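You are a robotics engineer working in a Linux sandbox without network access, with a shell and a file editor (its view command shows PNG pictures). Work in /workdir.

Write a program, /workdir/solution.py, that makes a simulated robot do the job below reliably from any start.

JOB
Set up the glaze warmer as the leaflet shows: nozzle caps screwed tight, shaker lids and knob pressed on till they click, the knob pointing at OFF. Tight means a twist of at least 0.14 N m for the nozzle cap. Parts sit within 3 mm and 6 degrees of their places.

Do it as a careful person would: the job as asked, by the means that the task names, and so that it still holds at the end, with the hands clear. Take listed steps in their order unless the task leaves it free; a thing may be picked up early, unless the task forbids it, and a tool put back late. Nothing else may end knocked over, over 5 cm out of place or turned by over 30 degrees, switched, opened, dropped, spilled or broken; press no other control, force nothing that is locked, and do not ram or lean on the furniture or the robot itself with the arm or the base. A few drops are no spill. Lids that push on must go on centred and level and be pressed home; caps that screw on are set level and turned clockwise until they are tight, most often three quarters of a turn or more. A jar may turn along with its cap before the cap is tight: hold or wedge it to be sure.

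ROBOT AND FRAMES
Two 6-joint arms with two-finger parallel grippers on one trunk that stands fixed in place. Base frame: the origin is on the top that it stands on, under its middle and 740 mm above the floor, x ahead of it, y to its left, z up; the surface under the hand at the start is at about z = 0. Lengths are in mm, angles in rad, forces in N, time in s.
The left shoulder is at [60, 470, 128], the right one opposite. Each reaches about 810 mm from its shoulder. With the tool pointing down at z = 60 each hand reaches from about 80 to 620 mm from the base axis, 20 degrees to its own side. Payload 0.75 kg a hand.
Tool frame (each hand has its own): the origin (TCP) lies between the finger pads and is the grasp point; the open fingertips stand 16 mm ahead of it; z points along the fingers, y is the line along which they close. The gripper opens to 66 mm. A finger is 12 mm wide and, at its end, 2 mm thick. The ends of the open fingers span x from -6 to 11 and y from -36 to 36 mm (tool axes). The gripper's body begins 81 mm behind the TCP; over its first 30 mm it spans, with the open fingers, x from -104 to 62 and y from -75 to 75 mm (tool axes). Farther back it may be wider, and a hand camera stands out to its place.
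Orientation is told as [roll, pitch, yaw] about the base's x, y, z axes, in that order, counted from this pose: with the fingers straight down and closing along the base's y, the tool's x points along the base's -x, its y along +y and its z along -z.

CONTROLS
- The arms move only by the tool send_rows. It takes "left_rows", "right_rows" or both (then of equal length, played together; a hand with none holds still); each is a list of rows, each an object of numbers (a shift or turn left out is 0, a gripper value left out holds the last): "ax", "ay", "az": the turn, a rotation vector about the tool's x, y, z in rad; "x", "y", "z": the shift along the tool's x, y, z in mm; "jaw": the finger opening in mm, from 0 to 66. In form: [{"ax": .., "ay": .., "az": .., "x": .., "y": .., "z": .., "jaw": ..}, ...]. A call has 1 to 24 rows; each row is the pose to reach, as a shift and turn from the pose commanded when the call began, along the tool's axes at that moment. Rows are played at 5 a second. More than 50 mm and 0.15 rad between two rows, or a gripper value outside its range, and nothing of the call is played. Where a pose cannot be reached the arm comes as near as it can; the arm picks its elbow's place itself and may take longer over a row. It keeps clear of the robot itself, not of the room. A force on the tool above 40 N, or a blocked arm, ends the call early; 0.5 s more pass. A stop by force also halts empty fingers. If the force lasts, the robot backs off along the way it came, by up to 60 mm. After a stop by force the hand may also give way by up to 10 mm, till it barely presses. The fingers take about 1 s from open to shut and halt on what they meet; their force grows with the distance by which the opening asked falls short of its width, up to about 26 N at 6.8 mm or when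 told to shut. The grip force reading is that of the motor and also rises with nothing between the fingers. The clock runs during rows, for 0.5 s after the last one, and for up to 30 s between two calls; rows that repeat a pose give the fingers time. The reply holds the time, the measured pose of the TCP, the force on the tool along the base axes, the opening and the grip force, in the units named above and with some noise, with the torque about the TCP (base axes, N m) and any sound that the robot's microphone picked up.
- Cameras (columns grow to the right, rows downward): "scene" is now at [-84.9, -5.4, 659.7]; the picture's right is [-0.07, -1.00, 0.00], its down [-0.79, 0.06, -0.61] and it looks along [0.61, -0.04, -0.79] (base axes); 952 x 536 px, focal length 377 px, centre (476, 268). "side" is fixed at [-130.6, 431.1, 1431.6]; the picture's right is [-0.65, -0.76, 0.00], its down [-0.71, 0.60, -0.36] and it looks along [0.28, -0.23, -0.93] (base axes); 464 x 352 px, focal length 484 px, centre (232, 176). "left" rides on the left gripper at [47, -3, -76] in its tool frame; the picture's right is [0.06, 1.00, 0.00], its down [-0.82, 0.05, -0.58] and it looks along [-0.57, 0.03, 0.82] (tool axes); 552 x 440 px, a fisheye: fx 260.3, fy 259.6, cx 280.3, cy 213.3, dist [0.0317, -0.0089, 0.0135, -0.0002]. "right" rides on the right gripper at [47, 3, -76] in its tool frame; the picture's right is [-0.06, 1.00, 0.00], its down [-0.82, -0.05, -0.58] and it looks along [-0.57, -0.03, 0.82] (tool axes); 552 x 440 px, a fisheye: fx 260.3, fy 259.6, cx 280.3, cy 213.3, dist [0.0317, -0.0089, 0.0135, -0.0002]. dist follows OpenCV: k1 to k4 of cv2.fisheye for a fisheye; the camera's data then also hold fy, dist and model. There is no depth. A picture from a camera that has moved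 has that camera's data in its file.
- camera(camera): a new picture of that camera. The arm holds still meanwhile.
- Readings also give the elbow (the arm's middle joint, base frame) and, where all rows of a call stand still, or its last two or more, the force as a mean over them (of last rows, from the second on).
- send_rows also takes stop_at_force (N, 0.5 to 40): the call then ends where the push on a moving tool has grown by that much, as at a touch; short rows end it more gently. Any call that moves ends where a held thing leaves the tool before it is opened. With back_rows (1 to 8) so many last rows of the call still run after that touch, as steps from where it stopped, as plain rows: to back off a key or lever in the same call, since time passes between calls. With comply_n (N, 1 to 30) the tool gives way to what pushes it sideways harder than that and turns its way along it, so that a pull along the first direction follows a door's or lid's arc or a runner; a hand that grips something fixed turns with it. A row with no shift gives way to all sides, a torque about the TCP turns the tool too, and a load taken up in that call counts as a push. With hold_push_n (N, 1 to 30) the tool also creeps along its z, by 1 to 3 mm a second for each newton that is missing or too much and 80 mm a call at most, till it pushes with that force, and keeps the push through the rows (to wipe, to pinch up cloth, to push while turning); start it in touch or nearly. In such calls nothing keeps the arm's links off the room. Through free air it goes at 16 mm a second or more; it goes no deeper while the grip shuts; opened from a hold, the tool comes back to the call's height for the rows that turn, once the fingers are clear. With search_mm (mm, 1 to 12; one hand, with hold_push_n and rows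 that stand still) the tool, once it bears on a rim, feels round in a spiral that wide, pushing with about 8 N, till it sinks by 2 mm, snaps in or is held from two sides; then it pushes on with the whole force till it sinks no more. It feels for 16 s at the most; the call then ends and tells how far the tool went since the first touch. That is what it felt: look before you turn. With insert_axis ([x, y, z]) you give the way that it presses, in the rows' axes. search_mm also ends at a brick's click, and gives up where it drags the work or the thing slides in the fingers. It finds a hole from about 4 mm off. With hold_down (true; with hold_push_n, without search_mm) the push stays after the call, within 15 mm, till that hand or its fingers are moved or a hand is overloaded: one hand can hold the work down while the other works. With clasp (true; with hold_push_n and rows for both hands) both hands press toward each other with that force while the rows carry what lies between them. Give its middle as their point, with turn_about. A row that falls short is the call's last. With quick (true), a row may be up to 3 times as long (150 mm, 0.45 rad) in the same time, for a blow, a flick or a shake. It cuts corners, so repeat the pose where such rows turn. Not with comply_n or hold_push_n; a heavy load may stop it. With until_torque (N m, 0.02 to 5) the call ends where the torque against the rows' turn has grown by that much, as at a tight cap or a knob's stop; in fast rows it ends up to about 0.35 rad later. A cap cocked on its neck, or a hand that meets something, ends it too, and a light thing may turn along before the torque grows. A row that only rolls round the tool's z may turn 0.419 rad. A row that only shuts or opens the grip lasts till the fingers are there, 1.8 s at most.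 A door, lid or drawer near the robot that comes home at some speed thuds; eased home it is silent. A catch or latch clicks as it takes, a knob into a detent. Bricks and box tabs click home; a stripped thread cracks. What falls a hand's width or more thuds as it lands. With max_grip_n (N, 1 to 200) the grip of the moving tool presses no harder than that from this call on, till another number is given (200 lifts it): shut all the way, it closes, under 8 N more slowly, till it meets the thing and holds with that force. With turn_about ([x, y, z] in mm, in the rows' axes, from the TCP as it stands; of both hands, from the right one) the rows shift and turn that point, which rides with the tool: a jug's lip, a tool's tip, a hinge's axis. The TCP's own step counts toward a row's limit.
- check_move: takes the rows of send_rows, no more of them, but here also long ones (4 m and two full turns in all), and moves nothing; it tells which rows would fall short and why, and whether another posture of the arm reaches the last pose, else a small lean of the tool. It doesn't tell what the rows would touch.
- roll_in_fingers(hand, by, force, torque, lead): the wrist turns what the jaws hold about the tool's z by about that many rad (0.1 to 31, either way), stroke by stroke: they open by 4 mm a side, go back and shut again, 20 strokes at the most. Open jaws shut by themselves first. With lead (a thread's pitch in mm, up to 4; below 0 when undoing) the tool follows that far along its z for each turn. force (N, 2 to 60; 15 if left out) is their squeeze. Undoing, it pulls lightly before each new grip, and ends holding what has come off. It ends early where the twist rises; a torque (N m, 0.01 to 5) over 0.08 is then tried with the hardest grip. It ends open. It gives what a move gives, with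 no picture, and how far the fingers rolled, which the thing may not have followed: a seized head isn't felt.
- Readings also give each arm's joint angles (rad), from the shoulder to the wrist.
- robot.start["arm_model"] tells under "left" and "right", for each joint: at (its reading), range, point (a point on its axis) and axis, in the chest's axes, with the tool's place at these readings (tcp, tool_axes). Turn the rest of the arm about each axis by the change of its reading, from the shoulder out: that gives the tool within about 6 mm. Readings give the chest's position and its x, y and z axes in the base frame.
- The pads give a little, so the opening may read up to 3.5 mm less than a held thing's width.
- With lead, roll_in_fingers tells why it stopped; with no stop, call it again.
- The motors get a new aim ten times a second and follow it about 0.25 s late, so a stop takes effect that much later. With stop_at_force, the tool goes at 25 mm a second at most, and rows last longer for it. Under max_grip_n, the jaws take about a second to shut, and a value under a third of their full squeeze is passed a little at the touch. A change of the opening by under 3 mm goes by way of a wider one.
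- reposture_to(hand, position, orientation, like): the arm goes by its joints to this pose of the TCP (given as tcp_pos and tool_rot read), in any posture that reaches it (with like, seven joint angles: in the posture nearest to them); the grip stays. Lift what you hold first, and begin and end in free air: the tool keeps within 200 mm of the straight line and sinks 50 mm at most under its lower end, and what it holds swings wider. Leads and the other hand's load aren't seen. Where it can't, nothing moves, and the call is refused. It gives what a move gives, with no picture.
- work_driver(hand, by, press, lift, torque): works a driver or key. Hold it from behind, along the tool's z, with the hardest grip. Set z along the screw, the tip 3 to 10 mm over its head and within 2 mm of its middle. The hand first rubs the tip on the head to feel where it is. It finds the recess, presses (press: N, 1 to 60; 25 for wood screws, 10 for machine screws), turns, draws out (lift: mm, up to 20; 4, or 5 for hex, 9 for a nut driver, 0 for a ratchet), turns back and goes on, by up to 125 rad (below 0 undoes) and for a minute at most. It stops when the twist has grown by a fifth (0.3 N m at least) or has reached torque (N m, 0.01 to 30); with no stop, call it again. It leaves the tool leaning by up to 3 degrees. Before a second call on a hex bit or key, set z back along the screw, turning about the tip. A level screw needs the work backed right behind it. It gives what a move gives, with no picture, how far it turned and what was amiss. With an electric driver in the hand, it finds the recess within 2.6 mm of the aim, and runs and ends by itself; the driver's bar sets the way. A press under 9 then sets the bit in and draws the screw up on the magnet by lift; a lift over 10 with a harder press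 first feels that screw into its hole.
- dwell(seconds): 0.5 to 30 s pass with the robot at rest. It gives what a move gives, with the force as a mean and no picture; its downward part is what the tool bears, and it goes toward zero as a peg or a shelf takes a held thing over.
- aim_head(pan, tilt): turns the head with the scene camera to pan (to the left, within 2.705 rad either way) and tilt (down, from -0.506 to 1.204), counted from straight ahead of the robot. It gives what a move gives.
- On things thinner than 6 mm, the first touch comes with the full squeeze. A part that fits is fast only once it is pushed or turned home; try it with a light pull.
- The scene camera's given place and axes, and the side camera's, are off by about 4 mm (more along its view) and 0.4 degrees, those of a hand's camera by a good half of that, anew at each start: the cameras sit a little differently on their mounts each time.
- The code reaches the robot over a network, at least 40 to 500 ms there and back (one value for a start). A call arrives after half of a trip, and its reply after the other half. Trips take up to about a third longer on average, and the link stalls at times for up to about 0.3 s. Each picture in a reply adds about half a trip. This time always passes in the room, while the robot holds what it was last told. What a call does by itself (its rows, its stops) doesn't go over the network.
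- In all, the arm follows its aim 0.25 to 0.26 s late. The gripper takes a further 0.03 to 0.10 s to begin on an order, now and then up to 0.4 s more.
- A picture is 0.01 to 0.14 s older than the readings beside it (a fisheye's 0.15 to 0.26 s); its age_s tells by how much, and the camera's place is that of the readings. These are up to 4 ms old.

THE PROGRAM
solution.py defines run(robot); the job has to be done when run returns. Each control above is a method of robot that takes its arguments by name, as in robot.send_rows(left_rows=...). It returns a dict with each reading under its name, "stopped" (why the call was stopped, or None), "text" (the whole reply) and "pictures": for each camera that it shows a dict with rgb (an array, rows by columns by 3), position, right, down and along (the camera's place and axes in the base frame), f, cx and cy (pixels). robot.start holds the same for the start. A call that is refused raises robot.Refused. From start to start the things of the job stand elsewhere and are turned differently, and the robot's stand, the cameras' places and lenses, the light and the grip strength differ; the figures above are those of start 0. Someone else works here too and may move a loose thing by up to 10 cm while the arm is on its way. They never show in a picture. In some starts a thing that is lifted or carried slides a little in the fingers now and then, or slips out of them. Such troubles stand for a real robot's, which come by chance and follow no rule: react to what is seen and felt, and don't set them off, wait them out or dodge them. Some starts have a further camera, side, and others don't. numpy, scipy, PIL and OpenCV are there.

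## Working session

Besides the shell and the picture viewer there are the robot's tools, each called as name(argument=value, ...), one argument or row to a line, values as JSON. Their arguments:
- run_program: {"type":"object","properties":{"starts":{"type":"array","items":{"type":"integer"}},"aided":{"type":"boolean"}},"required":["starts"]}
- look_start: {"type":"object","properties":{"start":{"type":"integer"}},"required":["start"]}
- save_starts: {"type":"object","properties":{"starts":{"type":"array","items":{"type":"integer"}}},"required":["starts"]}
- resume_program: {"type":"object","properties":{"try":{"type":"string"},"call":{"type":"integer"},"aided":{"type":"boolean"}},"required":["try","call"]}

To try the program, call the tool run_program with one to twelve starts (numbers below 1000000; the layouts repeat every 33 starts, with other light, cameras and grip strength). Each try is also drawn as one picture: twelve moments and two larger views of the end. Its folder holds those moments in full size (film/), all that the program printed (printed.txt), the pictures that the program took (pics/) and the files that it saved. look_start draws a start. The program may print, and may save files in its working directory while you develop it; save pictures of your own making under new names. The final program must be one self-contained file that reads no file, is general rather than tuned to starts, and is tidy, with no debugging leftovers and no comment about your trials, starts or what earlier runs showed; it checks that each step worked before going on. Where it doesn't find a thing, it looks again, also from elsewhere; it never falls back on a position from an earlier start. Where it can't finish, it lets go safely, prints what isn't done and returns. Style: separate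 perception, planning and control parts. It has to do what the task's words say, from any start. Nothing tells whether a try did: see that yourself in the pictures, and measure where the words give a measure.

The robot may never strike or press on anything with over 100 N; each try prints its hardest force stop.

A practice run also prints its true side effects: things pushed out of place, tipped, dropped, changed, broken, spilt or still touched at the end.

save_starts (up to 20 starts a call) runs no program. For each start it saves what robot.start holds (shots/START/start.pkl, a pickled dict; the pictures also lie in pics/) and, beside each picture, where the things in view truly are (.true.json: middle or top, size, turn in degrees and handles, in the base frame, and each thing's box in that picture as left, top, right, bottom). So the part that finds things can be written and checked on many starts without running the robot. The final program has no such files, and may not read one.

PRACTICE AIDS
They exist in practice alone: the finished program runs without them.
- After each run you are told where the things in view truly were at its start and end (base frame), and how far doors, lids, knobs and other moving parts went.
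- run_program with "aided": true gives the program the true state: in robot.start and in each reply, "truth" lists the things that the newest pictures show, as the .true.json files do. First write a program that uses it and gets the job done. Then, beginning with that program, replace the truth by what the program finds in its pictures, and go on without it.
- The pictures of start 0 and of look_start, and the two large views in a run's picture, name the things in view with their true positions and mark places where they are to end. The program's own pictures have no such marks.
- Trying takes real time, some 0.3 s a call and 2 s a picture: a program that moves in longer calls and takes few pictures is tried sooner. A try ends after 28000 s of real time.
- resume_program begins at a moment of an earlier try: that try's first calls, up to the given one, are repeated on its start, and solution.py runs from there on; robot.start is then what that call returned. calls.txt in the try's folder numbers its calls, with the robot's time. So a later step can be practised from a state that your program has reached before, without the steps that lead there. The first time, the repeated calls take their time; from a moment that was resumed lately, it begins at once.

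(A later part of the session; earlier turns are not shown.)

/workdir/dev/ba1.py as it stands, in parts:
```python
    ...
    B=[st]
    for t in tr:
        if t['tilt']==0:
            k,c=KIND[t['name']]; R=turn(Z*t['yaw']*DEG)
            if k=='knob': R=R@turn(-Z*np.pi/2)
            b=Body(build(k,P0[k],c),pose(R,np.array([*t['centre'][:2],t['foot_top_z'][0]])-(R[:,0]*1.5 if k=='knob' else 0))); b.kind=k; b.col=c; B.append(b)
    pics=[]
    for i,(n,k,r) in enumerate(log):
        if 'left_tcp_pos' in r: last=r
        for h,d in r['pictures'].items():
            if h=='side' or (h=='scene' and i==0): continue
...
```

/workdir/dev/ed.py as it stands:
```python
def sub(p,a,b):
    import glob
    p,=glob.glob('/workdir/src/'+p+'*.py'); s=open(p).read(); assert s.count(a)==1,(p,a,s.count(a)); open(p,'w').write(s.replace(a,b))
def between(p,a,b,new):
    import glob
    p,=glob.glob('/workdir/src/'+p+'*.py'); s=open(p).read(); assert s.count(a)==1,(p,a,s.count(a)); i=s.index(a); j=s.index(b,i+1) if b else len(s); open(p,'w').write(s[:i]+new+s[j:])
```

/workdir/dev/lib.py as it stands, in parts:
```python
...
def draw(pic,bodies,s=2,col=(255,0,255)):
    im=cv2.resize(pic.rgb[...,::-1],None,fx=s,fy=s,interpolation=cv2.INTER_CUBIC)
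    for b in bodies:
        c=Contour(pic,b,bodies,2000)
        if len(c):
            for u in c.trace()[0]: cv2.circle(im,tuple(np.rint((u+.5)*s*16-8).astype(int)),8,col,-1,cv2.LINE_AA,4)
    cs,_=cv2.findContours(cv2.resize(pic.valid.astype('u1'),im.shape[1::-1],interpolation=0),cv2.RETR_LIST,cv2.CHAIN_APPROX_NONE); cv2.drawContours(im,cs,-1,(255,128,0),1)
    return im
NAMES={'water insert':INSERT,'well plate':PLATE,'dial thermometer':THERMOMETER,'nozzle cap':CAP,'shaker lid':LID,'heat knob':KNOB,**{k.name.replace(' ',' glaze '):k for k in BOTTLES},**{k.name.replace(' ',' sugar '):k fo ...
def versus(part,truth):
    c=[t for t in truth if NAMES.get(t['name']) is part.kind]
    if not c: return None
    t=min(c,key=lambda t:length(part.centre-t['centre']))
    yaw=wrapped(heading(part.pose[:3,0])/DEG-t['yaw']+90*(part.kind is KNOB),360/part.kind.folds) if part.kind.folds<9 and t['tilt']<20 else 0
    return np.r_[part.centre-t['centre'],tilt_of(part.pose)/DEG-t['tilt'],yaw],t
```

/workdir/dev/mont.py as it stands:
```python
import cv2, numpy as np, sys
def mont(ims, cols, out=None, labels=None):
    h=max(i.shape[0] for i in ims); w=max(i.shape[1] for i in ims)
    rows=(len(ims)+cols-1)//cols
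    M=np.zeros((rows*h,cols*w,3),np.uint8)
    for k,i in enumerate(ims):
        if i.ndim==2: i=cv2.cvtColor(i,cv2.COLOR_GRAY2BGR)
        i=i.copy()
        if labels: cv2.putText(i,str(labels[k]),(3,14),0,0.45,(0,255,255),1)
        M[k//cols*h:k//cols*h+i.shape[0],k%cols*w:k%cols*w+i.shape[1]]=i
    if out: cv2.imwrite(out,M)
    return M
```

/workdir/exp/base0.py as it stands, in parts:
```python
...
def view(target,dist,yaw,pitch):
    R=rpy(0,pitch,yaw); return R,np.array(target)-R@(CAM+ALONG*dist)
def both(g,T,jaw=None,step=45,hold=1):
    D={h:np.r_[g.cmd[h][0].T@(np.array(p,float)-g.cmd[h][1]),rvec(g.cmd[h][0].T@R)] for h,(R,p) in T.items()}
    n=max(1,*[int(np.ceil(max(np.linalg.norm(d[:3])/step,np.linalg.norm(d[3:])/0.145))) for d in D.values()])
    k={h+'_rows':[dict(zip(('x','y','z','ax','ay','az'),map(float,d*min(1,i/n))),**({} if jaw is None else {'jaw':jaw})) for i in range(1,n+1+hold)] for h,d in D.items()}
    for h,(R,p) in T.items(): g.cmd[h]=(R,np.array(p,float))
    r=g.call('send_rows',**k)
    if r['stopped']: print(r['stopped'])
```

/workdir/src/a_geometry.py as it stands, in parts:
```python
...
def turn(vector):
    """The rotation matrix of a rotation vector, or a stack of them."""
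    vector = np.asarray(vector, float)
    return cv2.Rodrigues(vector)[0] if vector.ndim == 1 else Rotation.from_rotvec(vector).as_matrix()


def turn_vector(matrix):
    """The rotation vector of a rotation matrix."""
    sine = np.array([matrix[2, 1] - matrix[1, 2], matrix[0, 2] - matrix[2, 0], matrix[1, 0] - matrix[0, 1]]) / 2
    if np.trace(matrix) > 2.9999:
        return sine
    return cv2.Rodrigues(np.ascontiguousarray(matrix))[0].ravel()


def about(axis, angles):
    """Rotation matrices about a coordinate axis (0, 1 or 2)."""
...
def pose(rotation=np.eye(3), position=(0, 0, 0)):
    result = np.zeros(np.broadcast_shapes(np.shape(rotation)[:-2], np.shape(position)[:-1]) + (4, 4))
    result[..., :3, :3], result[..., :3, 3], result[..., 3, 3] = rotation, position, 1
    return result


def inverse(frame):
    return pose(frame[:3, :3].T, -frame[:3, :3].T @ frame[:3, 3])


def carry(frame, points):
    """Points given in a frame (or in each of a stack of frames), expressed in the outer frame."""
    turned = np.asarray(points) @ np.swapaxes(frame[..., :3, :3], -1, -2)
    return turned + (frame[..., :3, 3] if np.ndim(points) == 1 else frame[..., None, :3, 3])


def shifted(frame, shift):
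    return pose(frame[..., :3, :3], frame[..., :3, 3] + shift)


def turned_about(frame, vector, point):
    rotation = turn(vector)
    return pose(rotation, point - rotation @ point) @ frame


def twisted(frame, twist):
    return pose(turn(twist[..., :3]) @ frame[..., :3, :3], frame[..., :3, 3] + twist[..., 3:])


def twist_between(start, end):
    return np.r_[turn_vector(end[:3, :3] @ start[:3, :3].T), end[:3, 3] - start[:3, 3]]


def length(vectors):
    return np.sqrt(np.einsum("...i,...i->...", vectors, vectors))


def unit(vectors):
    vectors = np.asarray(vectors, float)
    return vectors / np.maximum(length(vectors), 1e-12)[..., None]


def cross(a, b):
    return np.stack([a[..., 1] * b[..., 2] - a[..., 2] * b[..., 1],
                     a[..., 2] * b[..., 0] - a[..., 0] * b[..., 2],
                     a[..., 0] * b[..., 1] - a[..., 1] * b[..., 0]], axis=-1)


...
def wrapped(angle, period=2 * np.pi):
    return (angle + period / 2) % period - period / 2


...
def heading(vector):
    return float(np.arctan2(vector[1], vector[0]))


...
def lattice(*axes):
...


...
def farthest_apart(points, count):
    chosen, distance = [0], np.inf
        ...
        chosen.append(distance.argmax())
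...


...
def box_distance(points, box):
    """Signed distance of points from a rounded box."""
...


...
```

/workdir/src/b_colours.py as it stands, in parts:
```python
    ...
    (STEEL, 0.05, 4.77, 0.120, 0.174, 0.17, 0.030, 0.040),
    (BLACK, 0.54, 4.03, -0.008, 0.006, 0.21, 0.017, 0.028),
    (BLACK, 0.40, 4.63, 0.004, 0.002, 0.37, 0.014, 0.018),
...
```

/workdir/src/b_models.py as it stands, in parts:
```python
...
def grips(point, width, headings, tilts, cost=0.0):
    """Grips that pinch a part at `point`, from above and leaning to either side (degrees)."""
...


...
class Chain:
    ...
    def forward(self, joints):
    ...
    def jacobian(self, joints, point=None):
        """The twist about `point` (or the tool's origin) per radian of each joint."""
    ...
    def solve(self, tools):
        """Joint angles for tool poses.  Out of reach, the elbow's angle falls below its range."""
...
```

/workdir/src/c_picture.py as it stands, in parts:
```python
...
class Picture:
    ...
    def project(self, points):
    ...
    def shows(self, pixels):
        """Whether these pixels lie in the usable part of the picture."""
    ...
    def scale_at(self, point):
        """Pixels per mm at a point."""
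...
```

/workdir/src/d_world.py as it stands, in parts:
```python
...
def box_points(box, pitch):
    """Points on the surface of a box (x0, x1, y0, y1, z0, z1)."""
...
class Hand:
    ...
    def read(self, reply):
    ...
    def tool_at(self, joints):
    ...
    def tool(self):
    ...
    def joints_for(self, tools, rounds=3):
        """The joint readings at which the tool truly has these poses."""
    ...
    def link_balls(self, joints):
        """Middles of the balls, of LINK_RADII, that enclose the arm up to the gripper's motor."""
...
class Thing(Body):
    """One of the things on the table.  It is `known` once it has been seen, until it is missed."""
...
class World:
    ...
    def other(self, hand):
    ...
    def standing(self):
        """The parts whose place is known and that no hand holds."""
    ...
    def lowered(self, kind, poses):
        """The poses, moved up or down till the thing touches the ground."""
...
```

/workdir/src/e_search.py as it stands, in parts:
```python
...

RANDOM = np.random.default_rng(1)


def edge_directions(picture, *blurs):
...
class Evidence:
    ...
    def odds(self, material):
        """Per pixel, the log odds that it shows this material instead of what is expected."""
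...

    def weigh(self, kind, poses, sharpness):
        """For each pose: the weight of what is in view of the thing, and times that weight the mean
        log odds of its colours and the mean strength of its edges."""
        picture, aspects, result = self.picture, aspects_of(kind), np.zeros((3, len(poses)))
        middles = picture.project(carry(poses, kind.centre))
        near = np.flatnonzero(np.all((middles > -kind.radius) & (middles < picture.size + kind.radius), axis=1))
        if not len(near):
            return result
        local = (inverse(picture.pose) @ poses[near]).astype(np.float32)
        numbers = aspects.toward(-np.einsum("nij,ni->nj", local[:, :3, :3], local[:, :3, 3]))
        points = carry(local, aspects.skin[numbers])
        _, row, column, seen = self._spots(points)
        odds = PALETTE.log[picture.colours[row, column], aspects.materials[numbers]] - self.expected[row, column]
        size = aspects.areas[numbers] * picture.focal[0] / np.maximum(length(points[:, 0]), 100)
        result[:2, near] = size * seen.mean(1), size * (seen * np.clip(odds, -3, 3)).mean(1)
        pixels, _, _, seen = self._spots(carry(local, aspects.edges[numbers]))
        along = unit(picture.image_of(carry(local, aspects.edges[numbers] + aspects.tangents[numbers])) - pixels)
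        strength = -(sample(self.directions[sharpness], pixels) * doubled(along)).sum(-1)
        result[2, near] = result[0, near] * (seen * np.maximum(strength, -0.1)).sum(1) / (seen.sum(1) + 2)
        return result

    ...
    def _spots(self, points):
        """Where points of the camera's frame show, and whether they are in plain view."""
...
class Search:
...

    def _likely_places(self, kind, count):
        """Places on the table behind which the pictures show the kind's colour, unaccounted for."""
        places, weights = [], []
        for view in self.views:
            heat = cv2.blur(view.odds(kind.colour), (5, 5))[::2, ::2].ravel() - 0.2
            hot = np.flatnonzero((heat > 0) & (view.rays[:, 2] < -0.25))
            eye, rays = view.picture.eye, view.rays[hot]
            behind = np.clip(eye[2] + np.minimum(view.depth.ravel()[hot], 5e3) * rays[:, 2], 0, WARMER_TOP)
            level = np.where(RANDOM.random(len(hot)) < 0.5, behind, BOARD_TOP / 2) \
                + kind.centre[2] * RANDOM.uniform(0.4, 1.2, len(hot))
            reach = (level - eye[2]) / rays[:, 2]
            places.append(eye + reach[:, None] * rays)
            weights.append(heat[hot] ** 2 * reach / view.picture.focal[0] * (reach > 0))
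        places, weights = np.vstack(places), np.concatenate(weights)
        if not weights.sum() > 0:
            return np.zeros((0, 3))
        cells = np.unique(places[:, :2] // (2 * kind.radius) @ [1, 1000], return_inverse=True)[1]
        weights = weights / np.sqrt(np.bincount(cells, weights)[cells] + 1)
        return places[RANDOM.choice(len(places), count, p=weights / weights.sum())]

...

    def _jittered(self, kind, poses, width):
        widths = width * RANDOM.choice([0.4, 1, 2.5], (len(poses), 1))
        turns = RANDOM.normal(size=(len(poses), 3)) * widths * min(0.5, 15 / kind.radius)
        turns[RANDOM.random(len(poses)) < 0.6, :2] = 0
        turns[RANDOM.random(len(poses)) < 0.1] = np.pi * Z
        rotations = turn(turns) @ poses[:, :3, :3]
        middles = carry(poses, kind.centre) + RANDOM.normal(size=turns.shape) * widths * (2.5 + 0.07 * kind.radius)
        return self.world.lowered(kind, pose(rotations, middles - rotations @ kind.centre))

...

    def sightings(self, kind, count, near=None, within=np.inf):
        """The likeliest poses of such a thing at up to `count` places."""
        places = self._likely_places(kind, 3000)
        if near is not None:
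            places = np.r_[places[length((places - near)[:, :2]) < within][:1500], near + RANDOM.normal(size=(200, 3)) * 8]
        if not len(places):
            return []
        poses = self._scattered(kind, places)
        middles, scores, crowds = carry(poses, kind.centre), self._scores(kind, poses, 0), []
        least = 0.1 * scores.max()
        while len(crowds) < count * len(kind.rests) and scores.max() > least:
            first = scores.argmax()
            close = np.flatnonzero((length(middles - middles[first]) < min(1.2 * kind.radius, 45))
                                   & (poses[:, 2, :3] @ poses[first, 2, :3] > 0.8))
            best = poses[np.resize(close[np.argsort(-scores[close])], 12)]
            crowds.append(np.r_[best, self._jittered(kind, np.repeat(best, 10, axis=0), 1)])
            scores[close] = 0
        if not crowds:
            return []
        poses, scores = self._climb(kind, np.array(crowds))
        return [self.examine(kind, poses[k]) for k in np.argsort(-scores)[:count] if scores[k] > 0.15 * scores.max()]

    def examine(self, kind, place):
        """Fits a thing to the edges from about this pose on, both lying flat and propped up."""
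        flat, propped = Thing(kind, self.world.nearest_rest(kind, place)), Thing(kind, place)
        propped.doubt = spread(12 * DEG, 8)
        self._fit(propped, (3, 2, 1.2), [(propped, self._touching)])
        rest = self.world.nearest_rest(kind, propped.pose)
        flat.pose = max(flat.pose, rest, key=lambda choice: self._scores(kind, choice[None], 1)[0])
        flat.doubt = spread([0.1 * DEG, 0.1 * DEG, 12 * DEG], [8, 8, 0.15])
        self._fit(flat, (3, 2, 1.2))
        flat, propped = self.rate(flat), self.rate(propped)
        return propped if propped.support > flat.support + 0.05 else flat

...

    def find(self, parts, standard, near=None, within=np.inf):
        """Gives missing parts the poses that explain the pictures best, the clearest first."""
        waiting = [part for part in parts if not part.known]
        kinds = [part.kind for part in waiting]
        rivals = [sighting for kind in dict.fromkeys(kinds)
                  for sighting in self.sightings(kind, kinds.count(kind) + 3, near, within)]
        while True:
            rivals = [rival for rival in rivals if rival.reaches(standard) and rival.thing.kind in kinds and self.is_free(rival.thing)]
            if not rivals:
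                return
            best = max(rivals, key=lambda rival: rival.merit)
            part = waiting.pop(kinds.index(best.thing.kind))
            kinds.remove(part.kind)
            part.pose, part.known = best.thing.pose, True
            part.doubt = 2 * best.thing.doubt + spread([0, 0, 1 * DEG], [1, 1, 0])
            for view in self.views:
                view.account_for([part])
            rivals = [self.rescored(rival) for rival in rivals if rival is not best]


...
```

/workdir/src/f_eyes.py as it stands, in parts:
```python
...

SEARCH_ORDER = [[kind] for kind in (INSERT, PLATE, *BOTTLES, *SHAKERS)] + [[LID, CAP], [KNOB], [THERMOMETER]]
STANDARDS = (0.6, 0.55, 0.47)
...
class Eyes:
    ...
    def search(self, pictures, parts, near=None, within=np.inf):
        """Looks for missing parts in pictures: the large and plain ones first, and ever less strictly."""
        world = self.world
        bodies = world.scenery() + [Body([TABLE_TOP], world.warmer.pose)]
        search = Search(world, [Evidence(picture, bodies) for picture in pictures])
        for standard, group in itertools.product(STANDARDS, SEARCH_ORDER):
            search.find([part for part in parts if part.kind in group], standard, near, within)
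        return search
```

```bash
cd /workdir && python3 - <<'E'
exec(open('dev/ed.py').read())
sub('f_',"[[kind] for kind in (INSERT, PLATE, *BOTTLES, *SHAKERS)] + [[LID, CAP], [KNOB], [THERMOMETER]]","[[INSERT], [PLATE], BOTTLES, SHAKERS, [LID, CAP], [KNOB], [THERMOMETER]]")
s=open('dev/det.py').read()+'''    ims=[]
    for t in tr:
        if t['name'] in('dial thermometer',) or (t['name'] in('heat knob','shaker lid') and not any(p.known and p.kind is NAMES[t['name']] and abs(versus(Thing(p.kind,OFF@p.pose),[t])[0]).max()<6 for p in W.parts)):
            c=carry(inverse(OFF),t['centre'])
            for p in pics:
                u=p.project(c)
                if p.shows(u): s=90/(48*p.scale_at(c)); ims.append(cv2.warpAffine(draw(p,W.standing(),3),np.float32([[s/3,0,90-s*u[0]],[0,s/3,90-s*u[1]]]),(180,180)))
    cv2.imwrite(f'v/c{run}.png',mont(ims[:9],9,labels=[run]*9))
'''
open('dev/det.py','w').write(s)
E
export OMP_NUM_THREADS=1; python3 dev/det.py 1 6 33 >/tmp/a & python3 dev/det.py 19 22 13 28 >/tmp/b; wait; cat /tmp/a /tmp/b| grep -v '|'; python3 -c "
import sys; sys.path.insert(0,'dev')
from mont import *
mont([cv2.imread(f'v/c{k}.png') for k in (1,6,33,19,22,13,28)],1,'v/a.png')"
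```

```text
1 [330.28 -17.7 ] 0.12 [0.93 0.84 0.84 0.81 0.87 0.93 0.95] t 2.5 28.8
   MISSING thermometer
    0.78 0.87 0.75 0.88 0.80 0.71 0.86 0.82 0.79 0.84 0.79 0.81 0.76 0.86 0.59
6 [327.72  84.66] 0.13 [0.93 0.85 0.75 0.8  0.77 0.93 0.94] t 2.4 29.1
   MISSING thermometer
    shaker lid [ -1.43  -2.04  -0.66 106.43   0.  ] 26 0.56
    0.78 0.88 0.81 0.71 0.85 0.89 0.88 0.84 0.85 0.89 0.91 0.87 0.88 0.86 0.56
33 [276.79  26.13] 0.15 [0.93 0.89 0.83 0.85 0.86 0.94 0.95] t 2.3 26.7
    0.79 0.90 0.80 0.86 0.90 0.67 0.70 0.81 0.84 0.62 0.91 0.84 0.83 0.86 0.81 0.78
19 [323.25 -27.72] -0.23 [0.94 0.88 0.84 0.84 0.87 0.93 0.96] t 2.6 26.7
   MISSING heat knob
   MISSING thermometer
    0.82 0.88 0.83 0.74 0.87 0.66 0.90 0.87 0.84 0.89 0.84 0.83 0.88 0.84
22 [326.16  82.85] 0.41 [0.92 0.86 0.82 0.8  0.68 0.94 0.93] t 2.4 23.8
    0.74 0.87 0.80 0.84 0.86 0.85 0.71 0.69 0.85 0.72 0.85 0.89 0.83 0.87 0.82 0.86
13 [274.63  80.42] -0.09 [0.94 0.9  0.82 0.85 0.81 0.94 0.92] t 2.6 23.4
    0.65 0.85 0.76 0.82 0.87 0.90 0.65 0.69 0.69 0.74 0.87 0.89 0.84 0.89 0.93 0.88
28 [326.75  77.82] 0.10 [0.92 0.85 0.76 0.84 0.74 0.92 0.88] t 2.2 21.5
    0.72 0.86 0.75 0.77 0.79 0.72 0.70 0.78 0.83 0.74 0.86 0.86 0.81 0.85 0.86 0.77
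```

View /workdir/v/a.png

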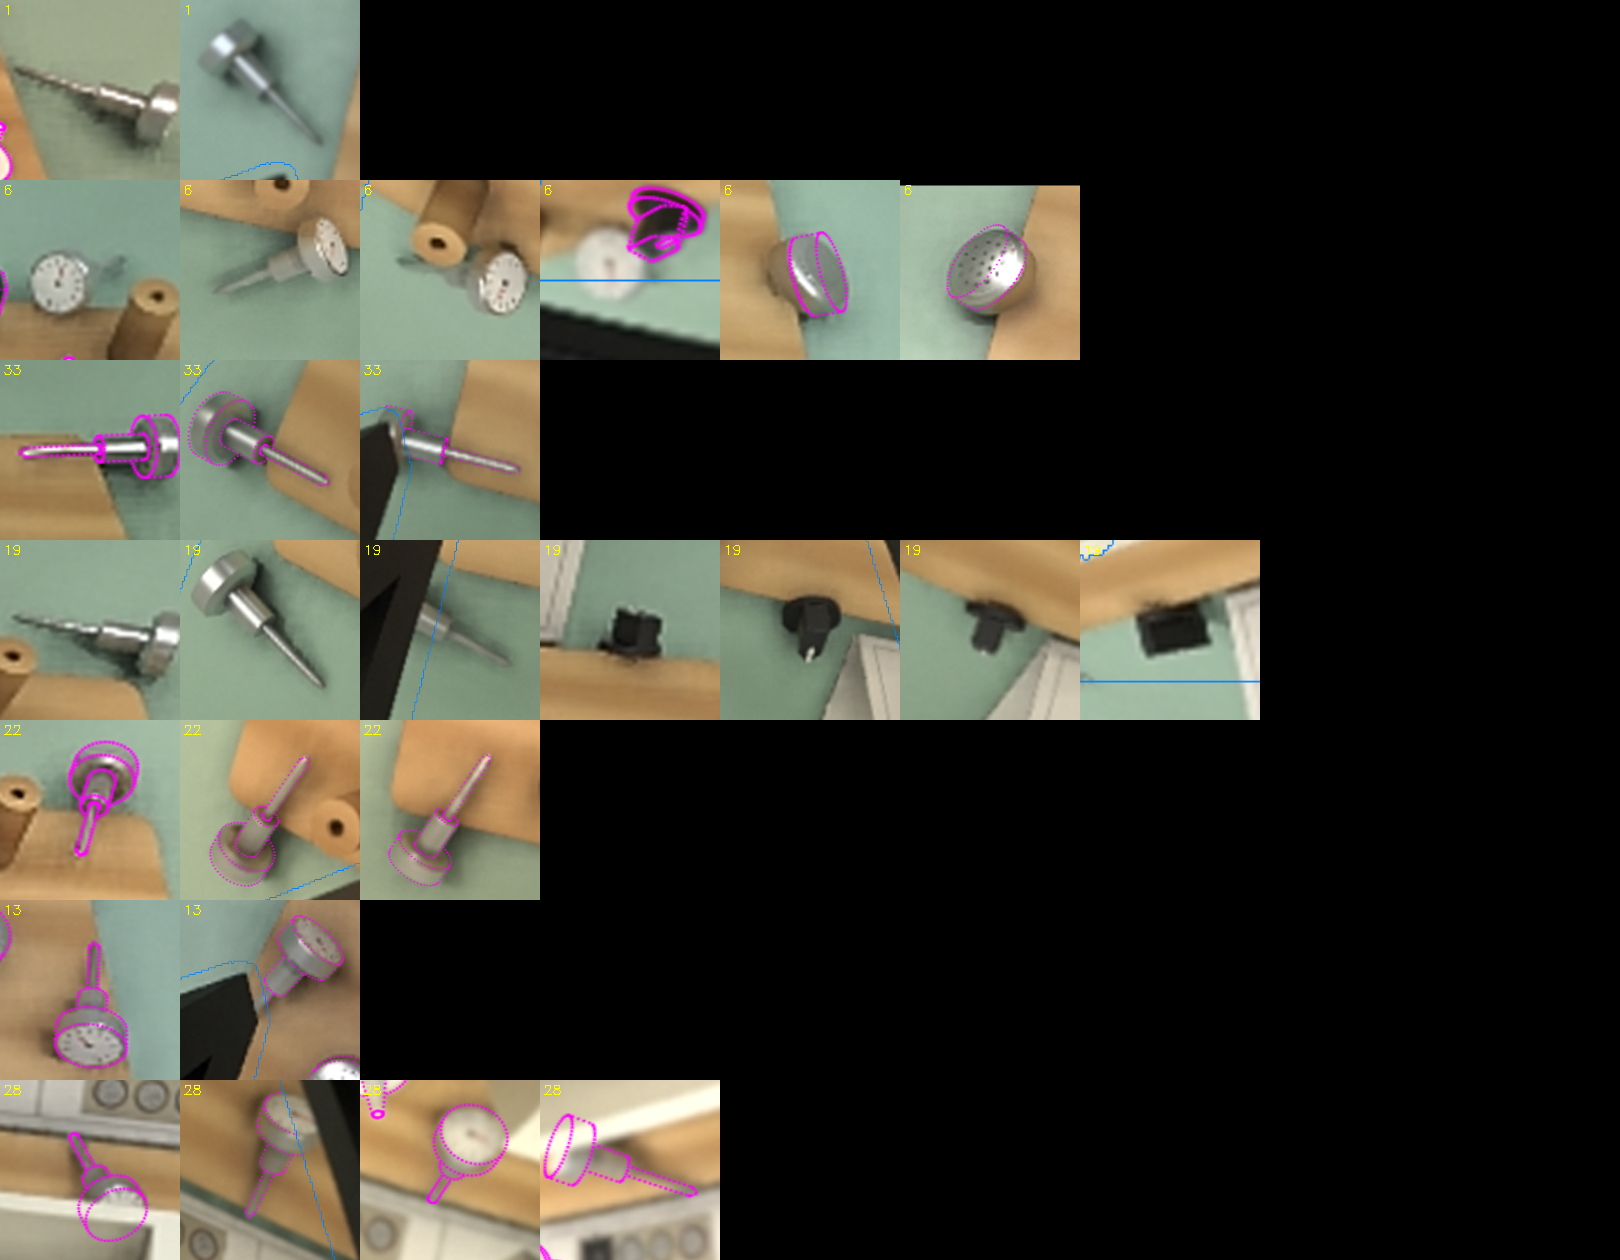

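```bash
cd /workdir && python3 - <<'E'
exec(open('dev/ed.py').read())
sub('b_c',"    (BLACK, 0.54","    (STEEL, 0.10, 4.80, -0.030, 0.090, 0.22, 0.030, 0.030),\n    (BLACK, 0.54")
between('e_','    def _likely_places','    def _jittered','''    def _likely_places(self, kind, count, near, within):
        """Places above the table at which the pictures agree on the kind's colour, unaccounted for."""
        places = SEARCH_AREA[length((SEARCH_AREA - near)[:, :2]) < within]
        heights = {round(self.world.lowered(kind, pose(rest, -1e4 * X))[2] @ np.r_[kind.centre, 1], -1) for rest in kind.rests}
        places = np.vstack([places + (self.world.ground(places) + height)[:, None] * Z for height in heights])
        heat, weight = sum(view.heat(kind.colour, places) for view in self.views)
        weights = np.maximum(heat / (weight + 0.7) - 0.15, 0) ** 2
        if not weights.any():
            return places[:0]
        cells = np.unique(places[:, :2] // (2 * kind.radius) @ [1, 1000], return_inverse=True)[1]
        weights = weights / (np.bincount(cells, weights)[cells] + 3) ** 0.7
        return places[RANDOM.choice(len(places), count, p=weights / weights.sum())] + RANDOM.normal(size=(count, 3)) * 2

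    def _scattered(self, kind, places):
        """Random resting poses with some part of the thing at each place; on a step, most lean downhill."""
        rests = np.array(kind.rests)[RANDOM.integers(len(kind.rests), size=len(places))]
        rotations = about(2, RANDOM.uniform(-np.pi, np.pi, len(places))) @ rests
        anchors = (RANDOM.choice(kind.outside, len(places)) - kind.centre) * RANDOM.random((len(places), 1))
        middles = places - np.einsum("nij,nj->ni", rotations, anchors)
        points = carry(pose(rotations), kind.outside[:32] - kind.centre)
        ground = self.world.ground(points + middles[:, None])
        uphill = unit(np.einsum("ni,nij->nj", ground - ground.mean(1, keepdims=True), points) * [1, 1, 0])
        angles = np.maximum(RANDOM.uniform(-0.4, 1, (len(places), 1)), 0) * 17 / kind.radius
        rotations = turn(cross(uphill, Z) * angles) @ rotations
        return self.world.lowered(kind, pose(rotations, middles - rotations @ kind.centre))

''')
between('e_','    def sightings(self','        if not len(places)','''    def sightings(self, kind, count, near, within):
        """The likeliest poses of such a thing at up to `count` places."""
        places = self._likely_places(kind, 3000 if within > 200 else 1500, near, within)
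''')
sub('e_',"standard, near=None, within=np.inf)","standard, near, within)")
sub('f_',"near=None, within","near=(0, 0, 0), within")
sub('e_','''    def weigh(self''','''    def heat(self, material, places):
        """The log odds for a material round each place, and whether the place is in view."""
        _, row, column, seen = self._spots(carry(inverse(self.picture.pose), places).astype(np.float32))
        return np.array([seen * cv2.blur(np.maximum(self.odds(material), -1), (5, 5))[row, column], seen])

    def weigh(self''')
sub('e_',"RANDOM = np.random.default_rng(1)\n","RANDOM = np.random.default_rng(1)\nSEARCH_AREA = lattice(np.arange(-60, 760, 4), np.arange(-800, 800, 4), [0])\n")
sub('e_','''        return propped if propped.support > flat.support + 0.05 else flat''','''        slant = length(twist_between(rest, propped.thing.pose)[:3])
        on_step = np.ptp(self.world.ground(carry(propped.thing.pose, kind.outside))) > 0
        propped.support -= (0.02 if on_step else 0.06 + 0.2 * slant) + 0.5 * max(slant - 0.75, 0)
        return propped if propped.support > flat.support else flat''')
E
export OMP_NUM_THREADS=1; python3 dev/det.py 1 6 7 12 33 >/tmp/a & python3 dev/det.py 19 22 28 31 13 >/tmp/b; wait; cat /tmp/a /tmp/b| grep -v '|'
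```

```text
1 [330.27 -17.7 ] 0.12 [0.93 0.84 0.84 0.81 0.87 0.93 0.95] t 2.9 35.8
    0.78 0.88 0.75 0.88 0.80 0.70 0.85 0.81 0.78 0.71 0.85 0.79 0.81 0.77 0.86 0.74
6 [327.8   84.59] 0.12 [0.93 0.85 0.75 0.83 0.77 0.94 0.95] t 3.4 29.6
    0.77 0.88 0.81 0.71 0.85 0.89 0.89 0.84 0.84 0.71 0.88 0.91 0.88 0.88 0.86 0.79
7 [280.25  76.61] -0.39 [0.93 0.88 0.66 0.85 0.75 0.93 0.91] t 2.5 31.4
    0.75 0.87 0.76 0.90 0.82 0.92 0.84 0.66 0.81 0.74 0.90 0.84 0.84 0.83 0.86 0.70
12 [226.88 128.75] -0.37 [0.92 0.85 0.8  0.88 0.79 0.93 0.87] t 2.6 26.8
    0.69 0.86 0.80 0.77 0.85 0.90 0.84 0.77 0.87 0.69 0.81 0.89 0.78 0.88 0.85 0.85
33 [276.74  26.19] 0.17 [0.93 0.88 0.81 0.85 0.86 0.94 0.95] t 2.4 24.9
    0.79 0.90 0.80 0.86 0.91 0.67 0.70 0.82 0.84 0.70 0.91 0.84 0.83 0.86 0.81 0.79
19 [323.22 -27.73] -0.23 [0.94 0.87 0.86 0.84 0.87 0.93 0.96] t 2.7 32.4
   MISSING thermometer
    0.82 0.88 0.83 0.74 0.87 0.65 0.90 0.87 0.84 0.84 0.89 0.85 0.84 0.89 0.85
22 [326.23  82.54] 0.35 [0.92 0.84 0.83 0.8  0.69 0.94 0.93] t 3.7 36.6
    0.74 0.87 0.75 0.84 0.86 0.85 0.71 0.69 0.85 0.75 0.85 0.90 0.82 0.87 0.82 0.85
28 [326.66  77.79] 0.10 [0.92 0.85 0.75 0.85 0.74 0.92 0.88] t 2.7 29.3
    0.71 0.86 0.73 0.77 0.79 0.72 0.70 0.78 0.83 0.73 0.87 0.87 0.81 0.85 0.86 0.78
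31 [327.45  24.24] 0.03 [0.93 0.86 0.88 0.84 0.85 0.93 0.9 ] t 2.6 26.7
    0.68 0.87 0.77 0.82 0.82 0.85 0.87 0.82 0.79 0.65 0.91 0.84 0.79 0.85 0.82 0.80
13 [274.74  80.72] -0.05 [0.94 0.9  0.82 0.84 0.82 0.94 0.92] t 2.6 27.5
    0.65 0.85 0.76 0.83 0.87 0.91 0.65 0.68 0.81 0.74 0.87 0.89 0.84 0.88 0.92 0.87
```

```bash
cd /workdir && cat > src/g_plan.py <<'E'


# ======================================================================================
# Planning: clearance, grips, stop-overs and routes
# ======================================================================================

class Cloud:
    """Points on a moving shape, in clusters so that far ones can be skipped."""

    def __init__(self, points, count):
        seeds = farthest_apart(points, count)
        groups = [points[cdist(points, seeds).argmin(1) == k] for k in range(len(seeds))]
        self.points = np.array([np.resize(group, (max(map(len, groups)), 3)) for group in groups], np.float32)
        self.middles = (self.points.min(1) + self.points.max(1)) / 2
        self.radii = length(self.points - self.middles[:, None]).max(1)


@functools.cache
def finger_cloud(gap):
    tip, root = FINGER_SOLIDS
    points = np.r_[tip.corners, tip.points[tip.points[:, 2] > -36], farthest_apart(root.points, 30)] + Y * gap / 2
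    return Cloud(np.r_[points, points * [1, -1, 1]], 12)


@functools.cache
def load_cloud(kind):
    return Cloud(kind.outside, 6)


GRIPPER_CLOUD = Cloud(np.vstack([box_points(box, 17) for box in GRIPPER_BOXES]), 24)
FAR = 25.0


class Room:
    """Tells how far one arm and its load keep from everything else, up to FAR."""

    def __init__(self, world, hand, without=()):
        self.hand, other = hand, world.other(hand)
        self.obstacles = [(world.warmer.pose, box) for box in ROOM_BOUNDS]
        self.obstacles += [(thing.pose, box) for thing in (world.warmer, world.leaflet, *world.standing())
                           if thing not in without for box in thing.kind.bounds]
        self.obstacles += [(other.tool, (*box, 0)) for box in (*GRIPPER_BOXES, (-28, 28, -58, 58, -82, 16))]
        self.obstacles += [(pose(position=middle), (-radius, radius) * 3 + (radius,))
                           for middle, radius in zip(other.link_balls(other.joints)[8:], other.LINK_RADII[8:])]
        posts = sorted(ROBOT_POSTS, key=lambda post: post[1] * hand.chain.shoulder[1])
        self.obstacles += [(np.eye(4), (x - r, x + r, y - r, y + r, 0, top, r)) for x, y, r, top in posts]
        self.own_foot = sum(post[1] * hand.chain.shoulder[1] > 0 for post in posts)

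    def gaps(self, cloud, poses):
        """The distance of a cloud from each obstacle (columns) for each pose (rows)."""
        result = np.full((len(poses), len(self.obstacles)), FAR)
        middles = carry(poses, cloud.middles)
        for column, (frame, box) in enumerate(self.obstacles):
            back = inverse(frame)
            rows, groups = np.nonzero(box_distance(carry(back, middles), box) < cloud.radii + FAR)
            if len(rows):
                points = carry((back @ poses[rows]).astype(np.float32), cloud.points[groups])
                np.minimum.at(result[:, column], rows, box_distance(points, np.float32(box)).min(1))
        return result

    def body_gap(self, tools, joints):
        """The least distance of the gripper's body and of the arm, for each pose."""
        balls = self.hand.link_balls(joints)
        links = [(box_distance(carry(inverse(frame), balls), box) - self.hand.LINK_RADII).min(1)
                 for frame, box in self.obstacles[:-self.own_foot]]
        return np.minimum(np.min(links, axis=0), self.gaps(GRIPPER_CLOUD, tools).min(1))

    def least_gap(self, joints, opening):
        """The least distance of the whole arm and its load, for each posture."""
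        hand, tools = self.hand, self.hand.tool_at(joints)
        least = np.minimum(self.body_gap(tools, joints), self.gaps(finger_cloud(round(opening)), tools).min(1))
        return np.minimum(least, self.gaps(load_cloud(hand.load.kind), tools @ hand.hold).min(1)) if hand.load else least


def within_reach(hand, tool, pivot=PINCH):
    """Joint angles for a tool pose; where it is out of reach, the tool leans outward about `pivot`."""
    point = carry(tool, pivot)
    sideways = unit(cross(point - hand.chain.shoulder, Z))
    leans = turn(np.outer(np.linspace(0, 1, 40) ** 1.6 * 1.2, sideways))
    joints = hand.joints_for(pose(leans, point - leans @ point) @ tool)
    if abs(joints[0, 5]) > 2.5:
        joints[:, 5] = joints[0, 5] + wrapped(joints[:, 5] - joints[0, 5])
    slack = hand.chain.slack(joints * [1, 1, 1, 1, 1, 0])
    return np.clip(joints[np.minimum(slack, 0).argmax()], hand.chain.LOW, hand.chain.HIGH)


def straight(hand, start, end, pivot=PINCH):
    """Postures that take the tool from one pose to another, with `pivot` on a straight line."""
    start, end = (tool @ pose(position=pivot) for tool in (start, end))
    twist = twist_between(start, end)
    count = int(max(length(twist[3:]) / 12, length(twist[:3]) / 0.15)) + 1
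    path = np.array([within_reach(hand, twisted(start, twist * k / count) @ pose(position=-pivot), pivot)
                     for k in range(count + 1)])
    path[:, 5] = np.clip(np.unwrap(path[:, 5]), hand.chain.LOW[5], hand.chain.HIGH[5])
    return path


def finely(path, step=0.04):
    return np.vstack([path[:1]] + [np.linspace(a, b, int(abs((b - a) * [1, 1, 1, 0.6, 0.6, 0.3]).max() / step) + 2)[1:]
                                   for a, b in zip(path, path[1:])])


def route(world, hand, goal, opening):
    """A path of postures to the goal that keeps as low as is safe, and by how much it lacks clearance."""
    room, ends = Room(world, hand), np.array([hand.joints, goal])
    tools, best = hand.tool_at(ends), (None, np.inf)
    at_ends = room.least_gap(ends, opening)
    rises = [straight(hand, tool, shifted(tool, Z * max(340 - tool[2, 3], 1))) for tool in tools]
    for rise, end in zip(rises, ends):
        rise[:, 5] = np.clip(rise[:, 5] - rise[0, 5] + end[5], hand.chain.LOW[5], hand.chain.HIGH[5])
        rise[0] = end
    for tucked, height in itertools.product((False, True), range(int(tools[:, 2, 3].min()), 370, 30)):
        up, down = (rise[:1 + max(int((height - tool[2, 3]) / 12), 0)] for rise, tool in zip(rises, tools))
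        detour = [np.r_[q[0], TUCKED, (up[-1, 5] + down[-1, 5]) / 2] for q in (up[-1], down[-1]) if tucked]
        path = finely(np.array([*up, *detour, *down[::-1]]))
        places = hand.chain.forward(path)[:, :3, 3]
        wanted = np.min([gap - 3 + 0.3 * np.maximum(length(places - place) - 10, 0)
                         for gap, place in zip(at_ends, places[[0, -1]])], axis=0)
        lack = (np.minimum(wanted, 20) - room.least_gap(path, opening)).max()
        if lack < best[1] - 1:
            best = path, lack
        if best[1] <= 0:
            break
    return best


TUCKED = [-0.75, 1.9, 0, 1.75]


@dataclass(eq=False)
class Stop:
    """A pose at which a part is taken or left.  It is let go in the pose `arrival` if that differs,
    and comes straight down over the last `depth`."""
    pose: np.ndarray
    arrival: np.ndarray = None
    depth: float = 6.0
    cost: float = 0.0
    strictness: float = 1.0


@dataclass(eq=False)
class Transfer:
    """One hand takes a part with the tool at `grip` in the part's frame and leaves it at `stop` with
    the tool at `release`."""
    hand: Hand
    grip: np.ndarray
    width: float
    stop: Stop
    release: np.ndarray
    cost: float


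class Planner:
    """Finds the cheapest way of getting a part to its seat, if need be by setting it down on the way
    to stand it up or to pass it to the other hand."""
    STOP_COST = 9.0

    def __init__(self, world, part):
        self.world, self.part, self.kind = world, part, part.kind
        self.rooms = [Room(world, hand, without=[part]) for hand in world.hands]
        self.grips = self.kind.spins[:, None] @ np.array([grip.pose for grip in self.kind.grips])
        self.widths = np.array([grip.width for grip in self.kind.grips])

    def grip_costs(self, room, stops, taking):
        """The cost of each grip at each stop, indexed by stop, spin and grip."""
        hand = room.hand
        places = np.array([stop.pose if taking or stop.arrival is None else stop.arrival for stop in stops])
        tools = places[:, None, None] @ self.grips
        costs = np.full(tools.shape[:3], np.inf)
        index = np.array(np.nonzero((tools[..., 2, 2] < -0.45) & (abs(tools[..., 2, 1]) < 0.55)))
        index = index[:, hand.chain.slack(hand.chain.solve(tools[tuple(index)])) > -0.4]
        tools = tools[tuple(index)]
        if not len(tools):
            return costs
        depth, strictness = np.array([(stop.depth, stop.strictness) for stop in stops])[index[0]].T
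        joints, above = hand.joints_for(tools, 1), hand.joints_for(shifted(tools, np.outer(depth + 4, Z)), 1)
        slack = np.minimum(hand.chain.slack(joints), hand.chain.slack(above))
        keep = (slack > 0.02) & (abs(joints[:, 5]) < 2.7)
        index, tools, joints, slack, strictness = index[:, keep], tools[keep], joints[keep], slack[keep], strictness[keep]
        lean, camera_low = np.arccos(-tools[:, 2, 2].clip(-1, 1)), np.maximum(-tools[:, 2, 0], 0)
        total = strictness * ((lean / 0.6) ** 2 + camera_low ** 2) + (tools[:, 2, 1] / 0.25) ** 2 \
            + 4 * np.maximum(1 - slack / 0.35, 0) ** 2 + 0.05 * joints[:, 5] ** 2 + 0.3 * joints[:, 3] ** 2
        total += crowding(room.body_gap(tools, joints) - 2, 14)
        for width in np.unique(self.widths):
            same = np.flatnonzero((self.widths[index[2]] == width) & np.isfinite(total))
            total[same] += crowding(room.gaps(finger_cloud(round(width + 9)), tools[same]), 8).sum(1)
        costs[tuple(index)] = total
        return costs + [grip.cost / 2 for grip in self.kind.grips]

    def spots(self, count):
        """Level places with room all round, spread over the table, with a cost for each."""
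        places = lattice(np.arange(110, 520, 20), np.arange(-520, 521, 20), [0])
        rim = (self.kind.radius * 0.6 + 14) * about(2, np.arange(8) * np.pi / 4)[:, 0]
        ground = self.world.ground(places[:, None] + rim)
        places[:, 2] = ground[:, 0]
        places = places[(np.ptp(ground, axis=1) == 0) & (ground[:, 0] <= BOARD_TOP)]
        free = np.min([box_distance(carry(inverse(frame), places * [1, 1, 0] + 15 * Z), box)
                       for frame, box in self.rooms[0].obstacles if frame is not self.world.warmer.pose or box[5] > BOARD_TOP], axis=0)
        free -= self.kind.radius * 0.6
        spots = []
        while len(spots) < count and free.max() > 22:
            best = (np.minimum(free, 60) - 0.04 * abs(places[:, 1])).argmax()
            spots.append((places[best], 3 * max(1 - free[best] / 60, 0)))
            free[length(places - places[best]) < 75] = -1e3
        return spots

    def stopovers(self, thorough):
        """Poses in which the part can be set down on the way: upright, and if `thorough` also lying."""
        kind, stops = self.kind, []
        for place, cost in self.spots(14):
            for rest in kind.rests[:2 if thorough and not kind.squat else 1]:
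                turns = 8 if rest[2, 2] < 0.99 else max(12 // kind.folds, 1)
                for rotation in about(2, np.arange(turns) * np.pi / (4 if rest[2, 2] < 0.99 else 6)) @ rest:
                    stops.append(Stop(self.world.lowered(kind, pose(rotation, place - rotation @ kind.centre)), cost=cost))
            if thorough and kind.squat:
                for upright, axis in itertools.product(stops[-turns::2], about(2, np.arange(6) * np.pi / 3)[:, 0]):
                    arrival = self.world.lowered(kind, turned_about(upright.pose, axis * 28 * DEG, place))
                    stops.append(Stop(upright.pose, arrival, cost=cost + 2))
        return stops

    def transfer(self, goal):
        """The first transfer of the best sequence, or None if there is none."""
        best = None
        for depth in range(3):
            if best is None or best.cost > depth * self.STOP_COST + 3:
                stops = self.stopovers(thorough=depth > 1) if depth else []
                best = self._cheapest([Stop(squared(self.part)), *stops, goal]) or best
        return best

    def _cheapest(self, stops):
        taking = np.array([self.grip_costs(room, stops[:-1], True) for room in self.rooms])
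        leaving = np.array([self.grip_costs(room, stops[1:], False) for room in self.rooms])
        legs = taking.min(2)[:, :, None] + leaving.min(2)[:, None]
        tolls = np.array([stop.cost + self.STOP_COST for stop in stops[1:-1]] + [0])
        onward = np.r_[np.full(len(stops) - 2, np.inf), 0]
        for _ in range(2):
            onward[:-1] = (legs.min((0, 3)) + tolls + onward).min(1)[1:]
        totals = legs[:, 0] + (tolls + onward)[:, None]
        if not np.isfinite(totals.min()):
            return None
        side, target, grip = np.unravel_index(totals.argmin(), totals.shape)
        stop = stops[target + 1]
        taken = stops[0].pose @ self.grips[taking[side, 0, :, grip].argmin(), grip]
        left = (stop.pose if stop.arrival is None else stop.arrival) @ self.grips[leaving[side, target, :, grip].argmin(), grip]
        return Transfer(self.world.hands[side], inverse(self.part.pose) @ taken, self.widths[grip], stop, left, totals.min())


def crowding(gaps, comfortable):
    return np.where(gaps > 0.3, 4 * np.maximum(1 - gaps / comfortable, 0) ** 2, np.inf)


def squared(part):
    """A part's pose; a round one is spun about its axis till its y axis is level."""
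    return part.pose @ pose(about(2, heading(-part.pose[2]))) if part.kind.folds == ROUND else part.pose


def nearest_spin(kind, place, like):
    """Among the poses that leave a thing just as `place` does, the one nearest to `like`."""
    relative = place[:3, :3].T @ like[:3, :3]
    spin = np.arctan2(relative[1, 0] - relative[0, 1], relative[0, 0] + relative[1, 1])
    return place @ pose(about(2, spin if kind.folds == ROUND else spin - wrapped(spin, 2 * np.pi / kind.folds)))
E
cat > src/h_control.py <<'E'


# ======================================================================================
# Control: moving an arm
# ======================================================================================

class Setback(Exception):
    """Something didn't go as planned; the step is taken up again from what can be seen."""


class Friction:
    """How far each joint's command has to lead for the joint to move: a sag, plus or minus a dead
    zone.  A small Kalman filter per joint follows both."""
    WIDTHS = np.array([3, 20, 10, 5, 7, 6]) * 1e-3

    def __init__(self):
        self.state = np.c_[np.zeros(6), self.WIDTHS]
        self.covariance = (0.3 * self.WIDTHS[:, None, None]) ** 2 * np.eye(2)

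    def lead(self, directions):
        return self.state[:, 0] + directions * self.state[:, 1]

    def forget(self, share):
        self.covariance += share * (0.25 * self.WIDTHS[:, None, None]) ** 2 * np.diag([0.4, 1])

    def observe(self, joint, direction, lead):
        row = np.array([1, direction])
        gain = self.covariance[joint] @ row / (row @ self.covariance[joint] @ row + 0.0006 ** 2)
        self.state[joint] += gain * np.clip(lead - row @ self.state[joint], -self.WIDTHS[joint], self.WIDTHS[joint])
        self.state[joint, 1] = np.clip(self.state[joint, 1], 0, 2 * self.WIDTHS[joint])
        self.covariance[joint] -= np.outer(gain, row @ self.covariance[joint])


class Arm:
    """Drives one hand along paths of joint angles, making up for the friction of its joints."""

    def __init__(self, drives, hand):
        self.drives, self.hand, self.chain = drives, hand, hand.chain
        self.friction = Friction()
        self.command = hand.joints.copy()

    def _paced(self, path, speed):
        """Postures along a path, one for each row: gently away, at `speed` mm a row, and gently in."""
        path = finely(np.vstack([self.hand.joints, path]), 0.01)
        tools = self.chain.forward(path)
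        twists = np.array([twist_between(a, b) for a, b in zip(tools, tools[1:])])
        steps = np.maximum(length(twists[:, 3:]), 310 * length(twists[:, :3])) + 1e-6
        covered = np.cumsum(steps) - steps / 2
        times = np.r_[0, np.cumsum(steps / np.minimum(speed, 6 + 0.8 * np.minimum(covered, steps.sum() - covered)))]
        rows = np.linspace(0, times[-1], int(np.ceil(times[-1])) + 1)
        return np.array([np.interp(rows, times, angles) for angles in path.T]).T

    def leading(self, postures):
        """The commands under which the joints pass through these postures, starting from the first."""
        commands, command, last = [], self.command, postures[0]
        for posture in postures[1:]:
            moving = abs(posture - last) > 0.0005
            command = np.where(moving, posture + self.friction.lead(np.sign(posture - last)), command)
            last = np.where(moving, posture, last)
            commands.append(command)
        return commands

    def send(self, commands, jaw=None, **options):
        """Plays joint commands as rows, with further rows between those that lie too far apart."""
        origin = last = self.chain.forward(self.command)
        rows = []
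        for command in np.clip(commands, self.chain.LOW - 0.03, self.chain.HIGH + 0.02):
            step = twist_between(last, self.chain.forward(command))
            count = int(max(length(step[3:]) / 48.5, length(step[:3]) / 0.146)) + 1
            rows += list(np.linspace(rows[-1] if rows else self.command, command, count + 1)[1:])
            last = self.chain.forward(command)
        for batch in np.array_split(np.array(rows), -(-len(rows) // 24)):
            moves = inverse(origin) @ self.chain.forward(batch)
            values = [np.r_[move[:3, 3], turn_vector(move[:3, :3]), [jaw] if jaw is not None else []] for move in moves]
            self.command, origin = batch[-1], self.chain.forward(batch[-1])
            named = [dict(zip(("x", "y", "z", "ax", "ay", "az", "jaw"), row.tolist())) for row in values]
            reply = self.drives.call("send_rows", **{f"{self.hand.name}_rows": named}, **options)
            if reply["stopped"]:
                break
        return reply

    def move(self, path, speed=44, jaw=None, free=True):
        """Follows a path of postures.  In `free` air the friction is learnt from how the joints end."""
        start, postures = self.hand.joints, self._paced(path, speed)
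        commands = self.leading(postures)
        reply = self.send(commands + commands[-1:], jaw)
        if reply["stopped"]:
            raise Setback(reply["stopped"])
        self.friction.forget(0.02 + min(2 * length((postures[-1] - start)[1:5]), 1))
        for joint in range(6) if free else ():
            moved = np.flatnonzero(abs(postures[-1, joint] - postures[:, joint]) > 0.0005)
            if len(moved) and (abs(self.hand.joints - start)[joint] > 0.002 or np.ptp(postures[:, joint]) > 0.05):
                direction = np.sign(postures[-1, joint] - postures[moved[-1], joint])
                leg = np.flatnonzero(np.diff(postures[:, joint]) * direction < -0.0005)
                turning_point = postures[leg[-1] + 1 if len(leg) else 0, joint]
                if not len(leg) or abs(postures[-1, joint] - turning_point) > 0.6 * Friction.WIDTHS[joint]:
                    self.friction.observe(joint, direction, (self.command - self.hand.joints)[joint])
        #D note('  mv', self.hand.name[0], len(postures), 'dq', (postures[-1]-start)*1e3, 'miss', (self.hand.joints-postures[-1])*1e3, 'lead', (self.command-self.hand.joints)*1e3)
        return reply

    def settle(self, tool, pivot, tolerance, turn_tolerance=0.8 * DEG, tries=4):
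        """Brings the point `pivot` of the tool to its place in small steps, mostly with the wrist,
        whose joints stick least."""
        hand, wanted = self.hand, self.hand.tool_at(within_reach(self.hand, tool, pivot)) @ pose(position=pivot)
        weights = 1 / np.r_[[turn_tolerance] * 3, np.broadcast_to(tolerance, 3)]
        for _ in range(tries):
            here = hand.tool @ pose(position=pivot)
            miss = twist_between(here, wanted) * weights
            if abs(miss).max() < 1:
                return
            rows = self.chain.jacobian(hand.joints, here[:3, 3]) * weights[:, None]
            stuck = np.sign(self.command - hand.joints - self.friction.state[:, 0])
            choices = []
            for used in itertools.product((1, 0), repeat=6):
                step = np.linalg.solve((rows * used).T @ (rows * used) + np.eye(6) / 0.05 ** 2, (rows * used).T @ miss)
                slop = np.multiply(used, 0.0004 + 0.06 * Friction.WIDTHS * (step * stuck < 0))
                choices.append((np.sum((rows @ step - miss) ** 2) + np.sum((rows * slop) ** 2), step))
            step = min(choices, key=lambda choice: choice[0])[1]
            if abs(step).max() < 0.0006:
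                return
            self.move([hand.joints + step])

    def grip(self, gap, **options):
        reply = self.send([self.command] * 2, gap, **options)
        self.friction.forget(0.5)
        return reply


class Drives:
    """Passes calls on to the robot and keeps the hands' readings up to date."""

    def __init__(self, robot, world):
        self.robot, self.world = robot, world
        self.arms = {hand: Arm(self, hand) for hand in world.hands}

    def call(self, name, **arguments):
        reply = getattr(self.robot, name)(**arguments)
        for hand, arm in self.arms.items():
            hand.read(reply)
            if reply["stopped"]:
                arm.command = hand.joints.copy()
        return reply
E
ls runs/004_start7/pics | head -5; df -h /workdir | tail -1; python3 - <<'E'
import pickle,glob
for f in glob.glob('runs/004*/log.pkl'):
    for n,k,r in pickle.load(open(f,'rb')):
        if r['stopped']: print(r['stopped']); print(r['text'][:400]); raise SystemExit
E
```

```text
000_left.json
000_left.png
000_right.json
000_right.png
000_scene.json
/dev/vda        252G  2.2G   80G   3% /
stopped in row 12 (left hand): the force on the tool passed its limit at 40 N (the readings are from after the stop); the commanded pose is now the measured one
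clock: 3.1
left_tcp_pos: [330.4, 533.6, 323.0]
left_tool_rot: [-0.033, -0.004, -0.009]
left_force: [5.0, 0.3, 8.6]
left_torque: [0.08, 0.21, 0.12]
left_finger_gap: 66.1
left_gripper_force: 0.1
left_joint angles: [-0.253, -0.222, 0.0, 1.492, 0.035, 1.876, -0.253]
left_elbow: [53.8, 467.9, 433.6]
right_tcp_pos: [335.5, -557.3, 319.5]
right_tool_rot: [0.005, 0.014, -0.001]
right_force: [6.2, -2.5, 8.
```

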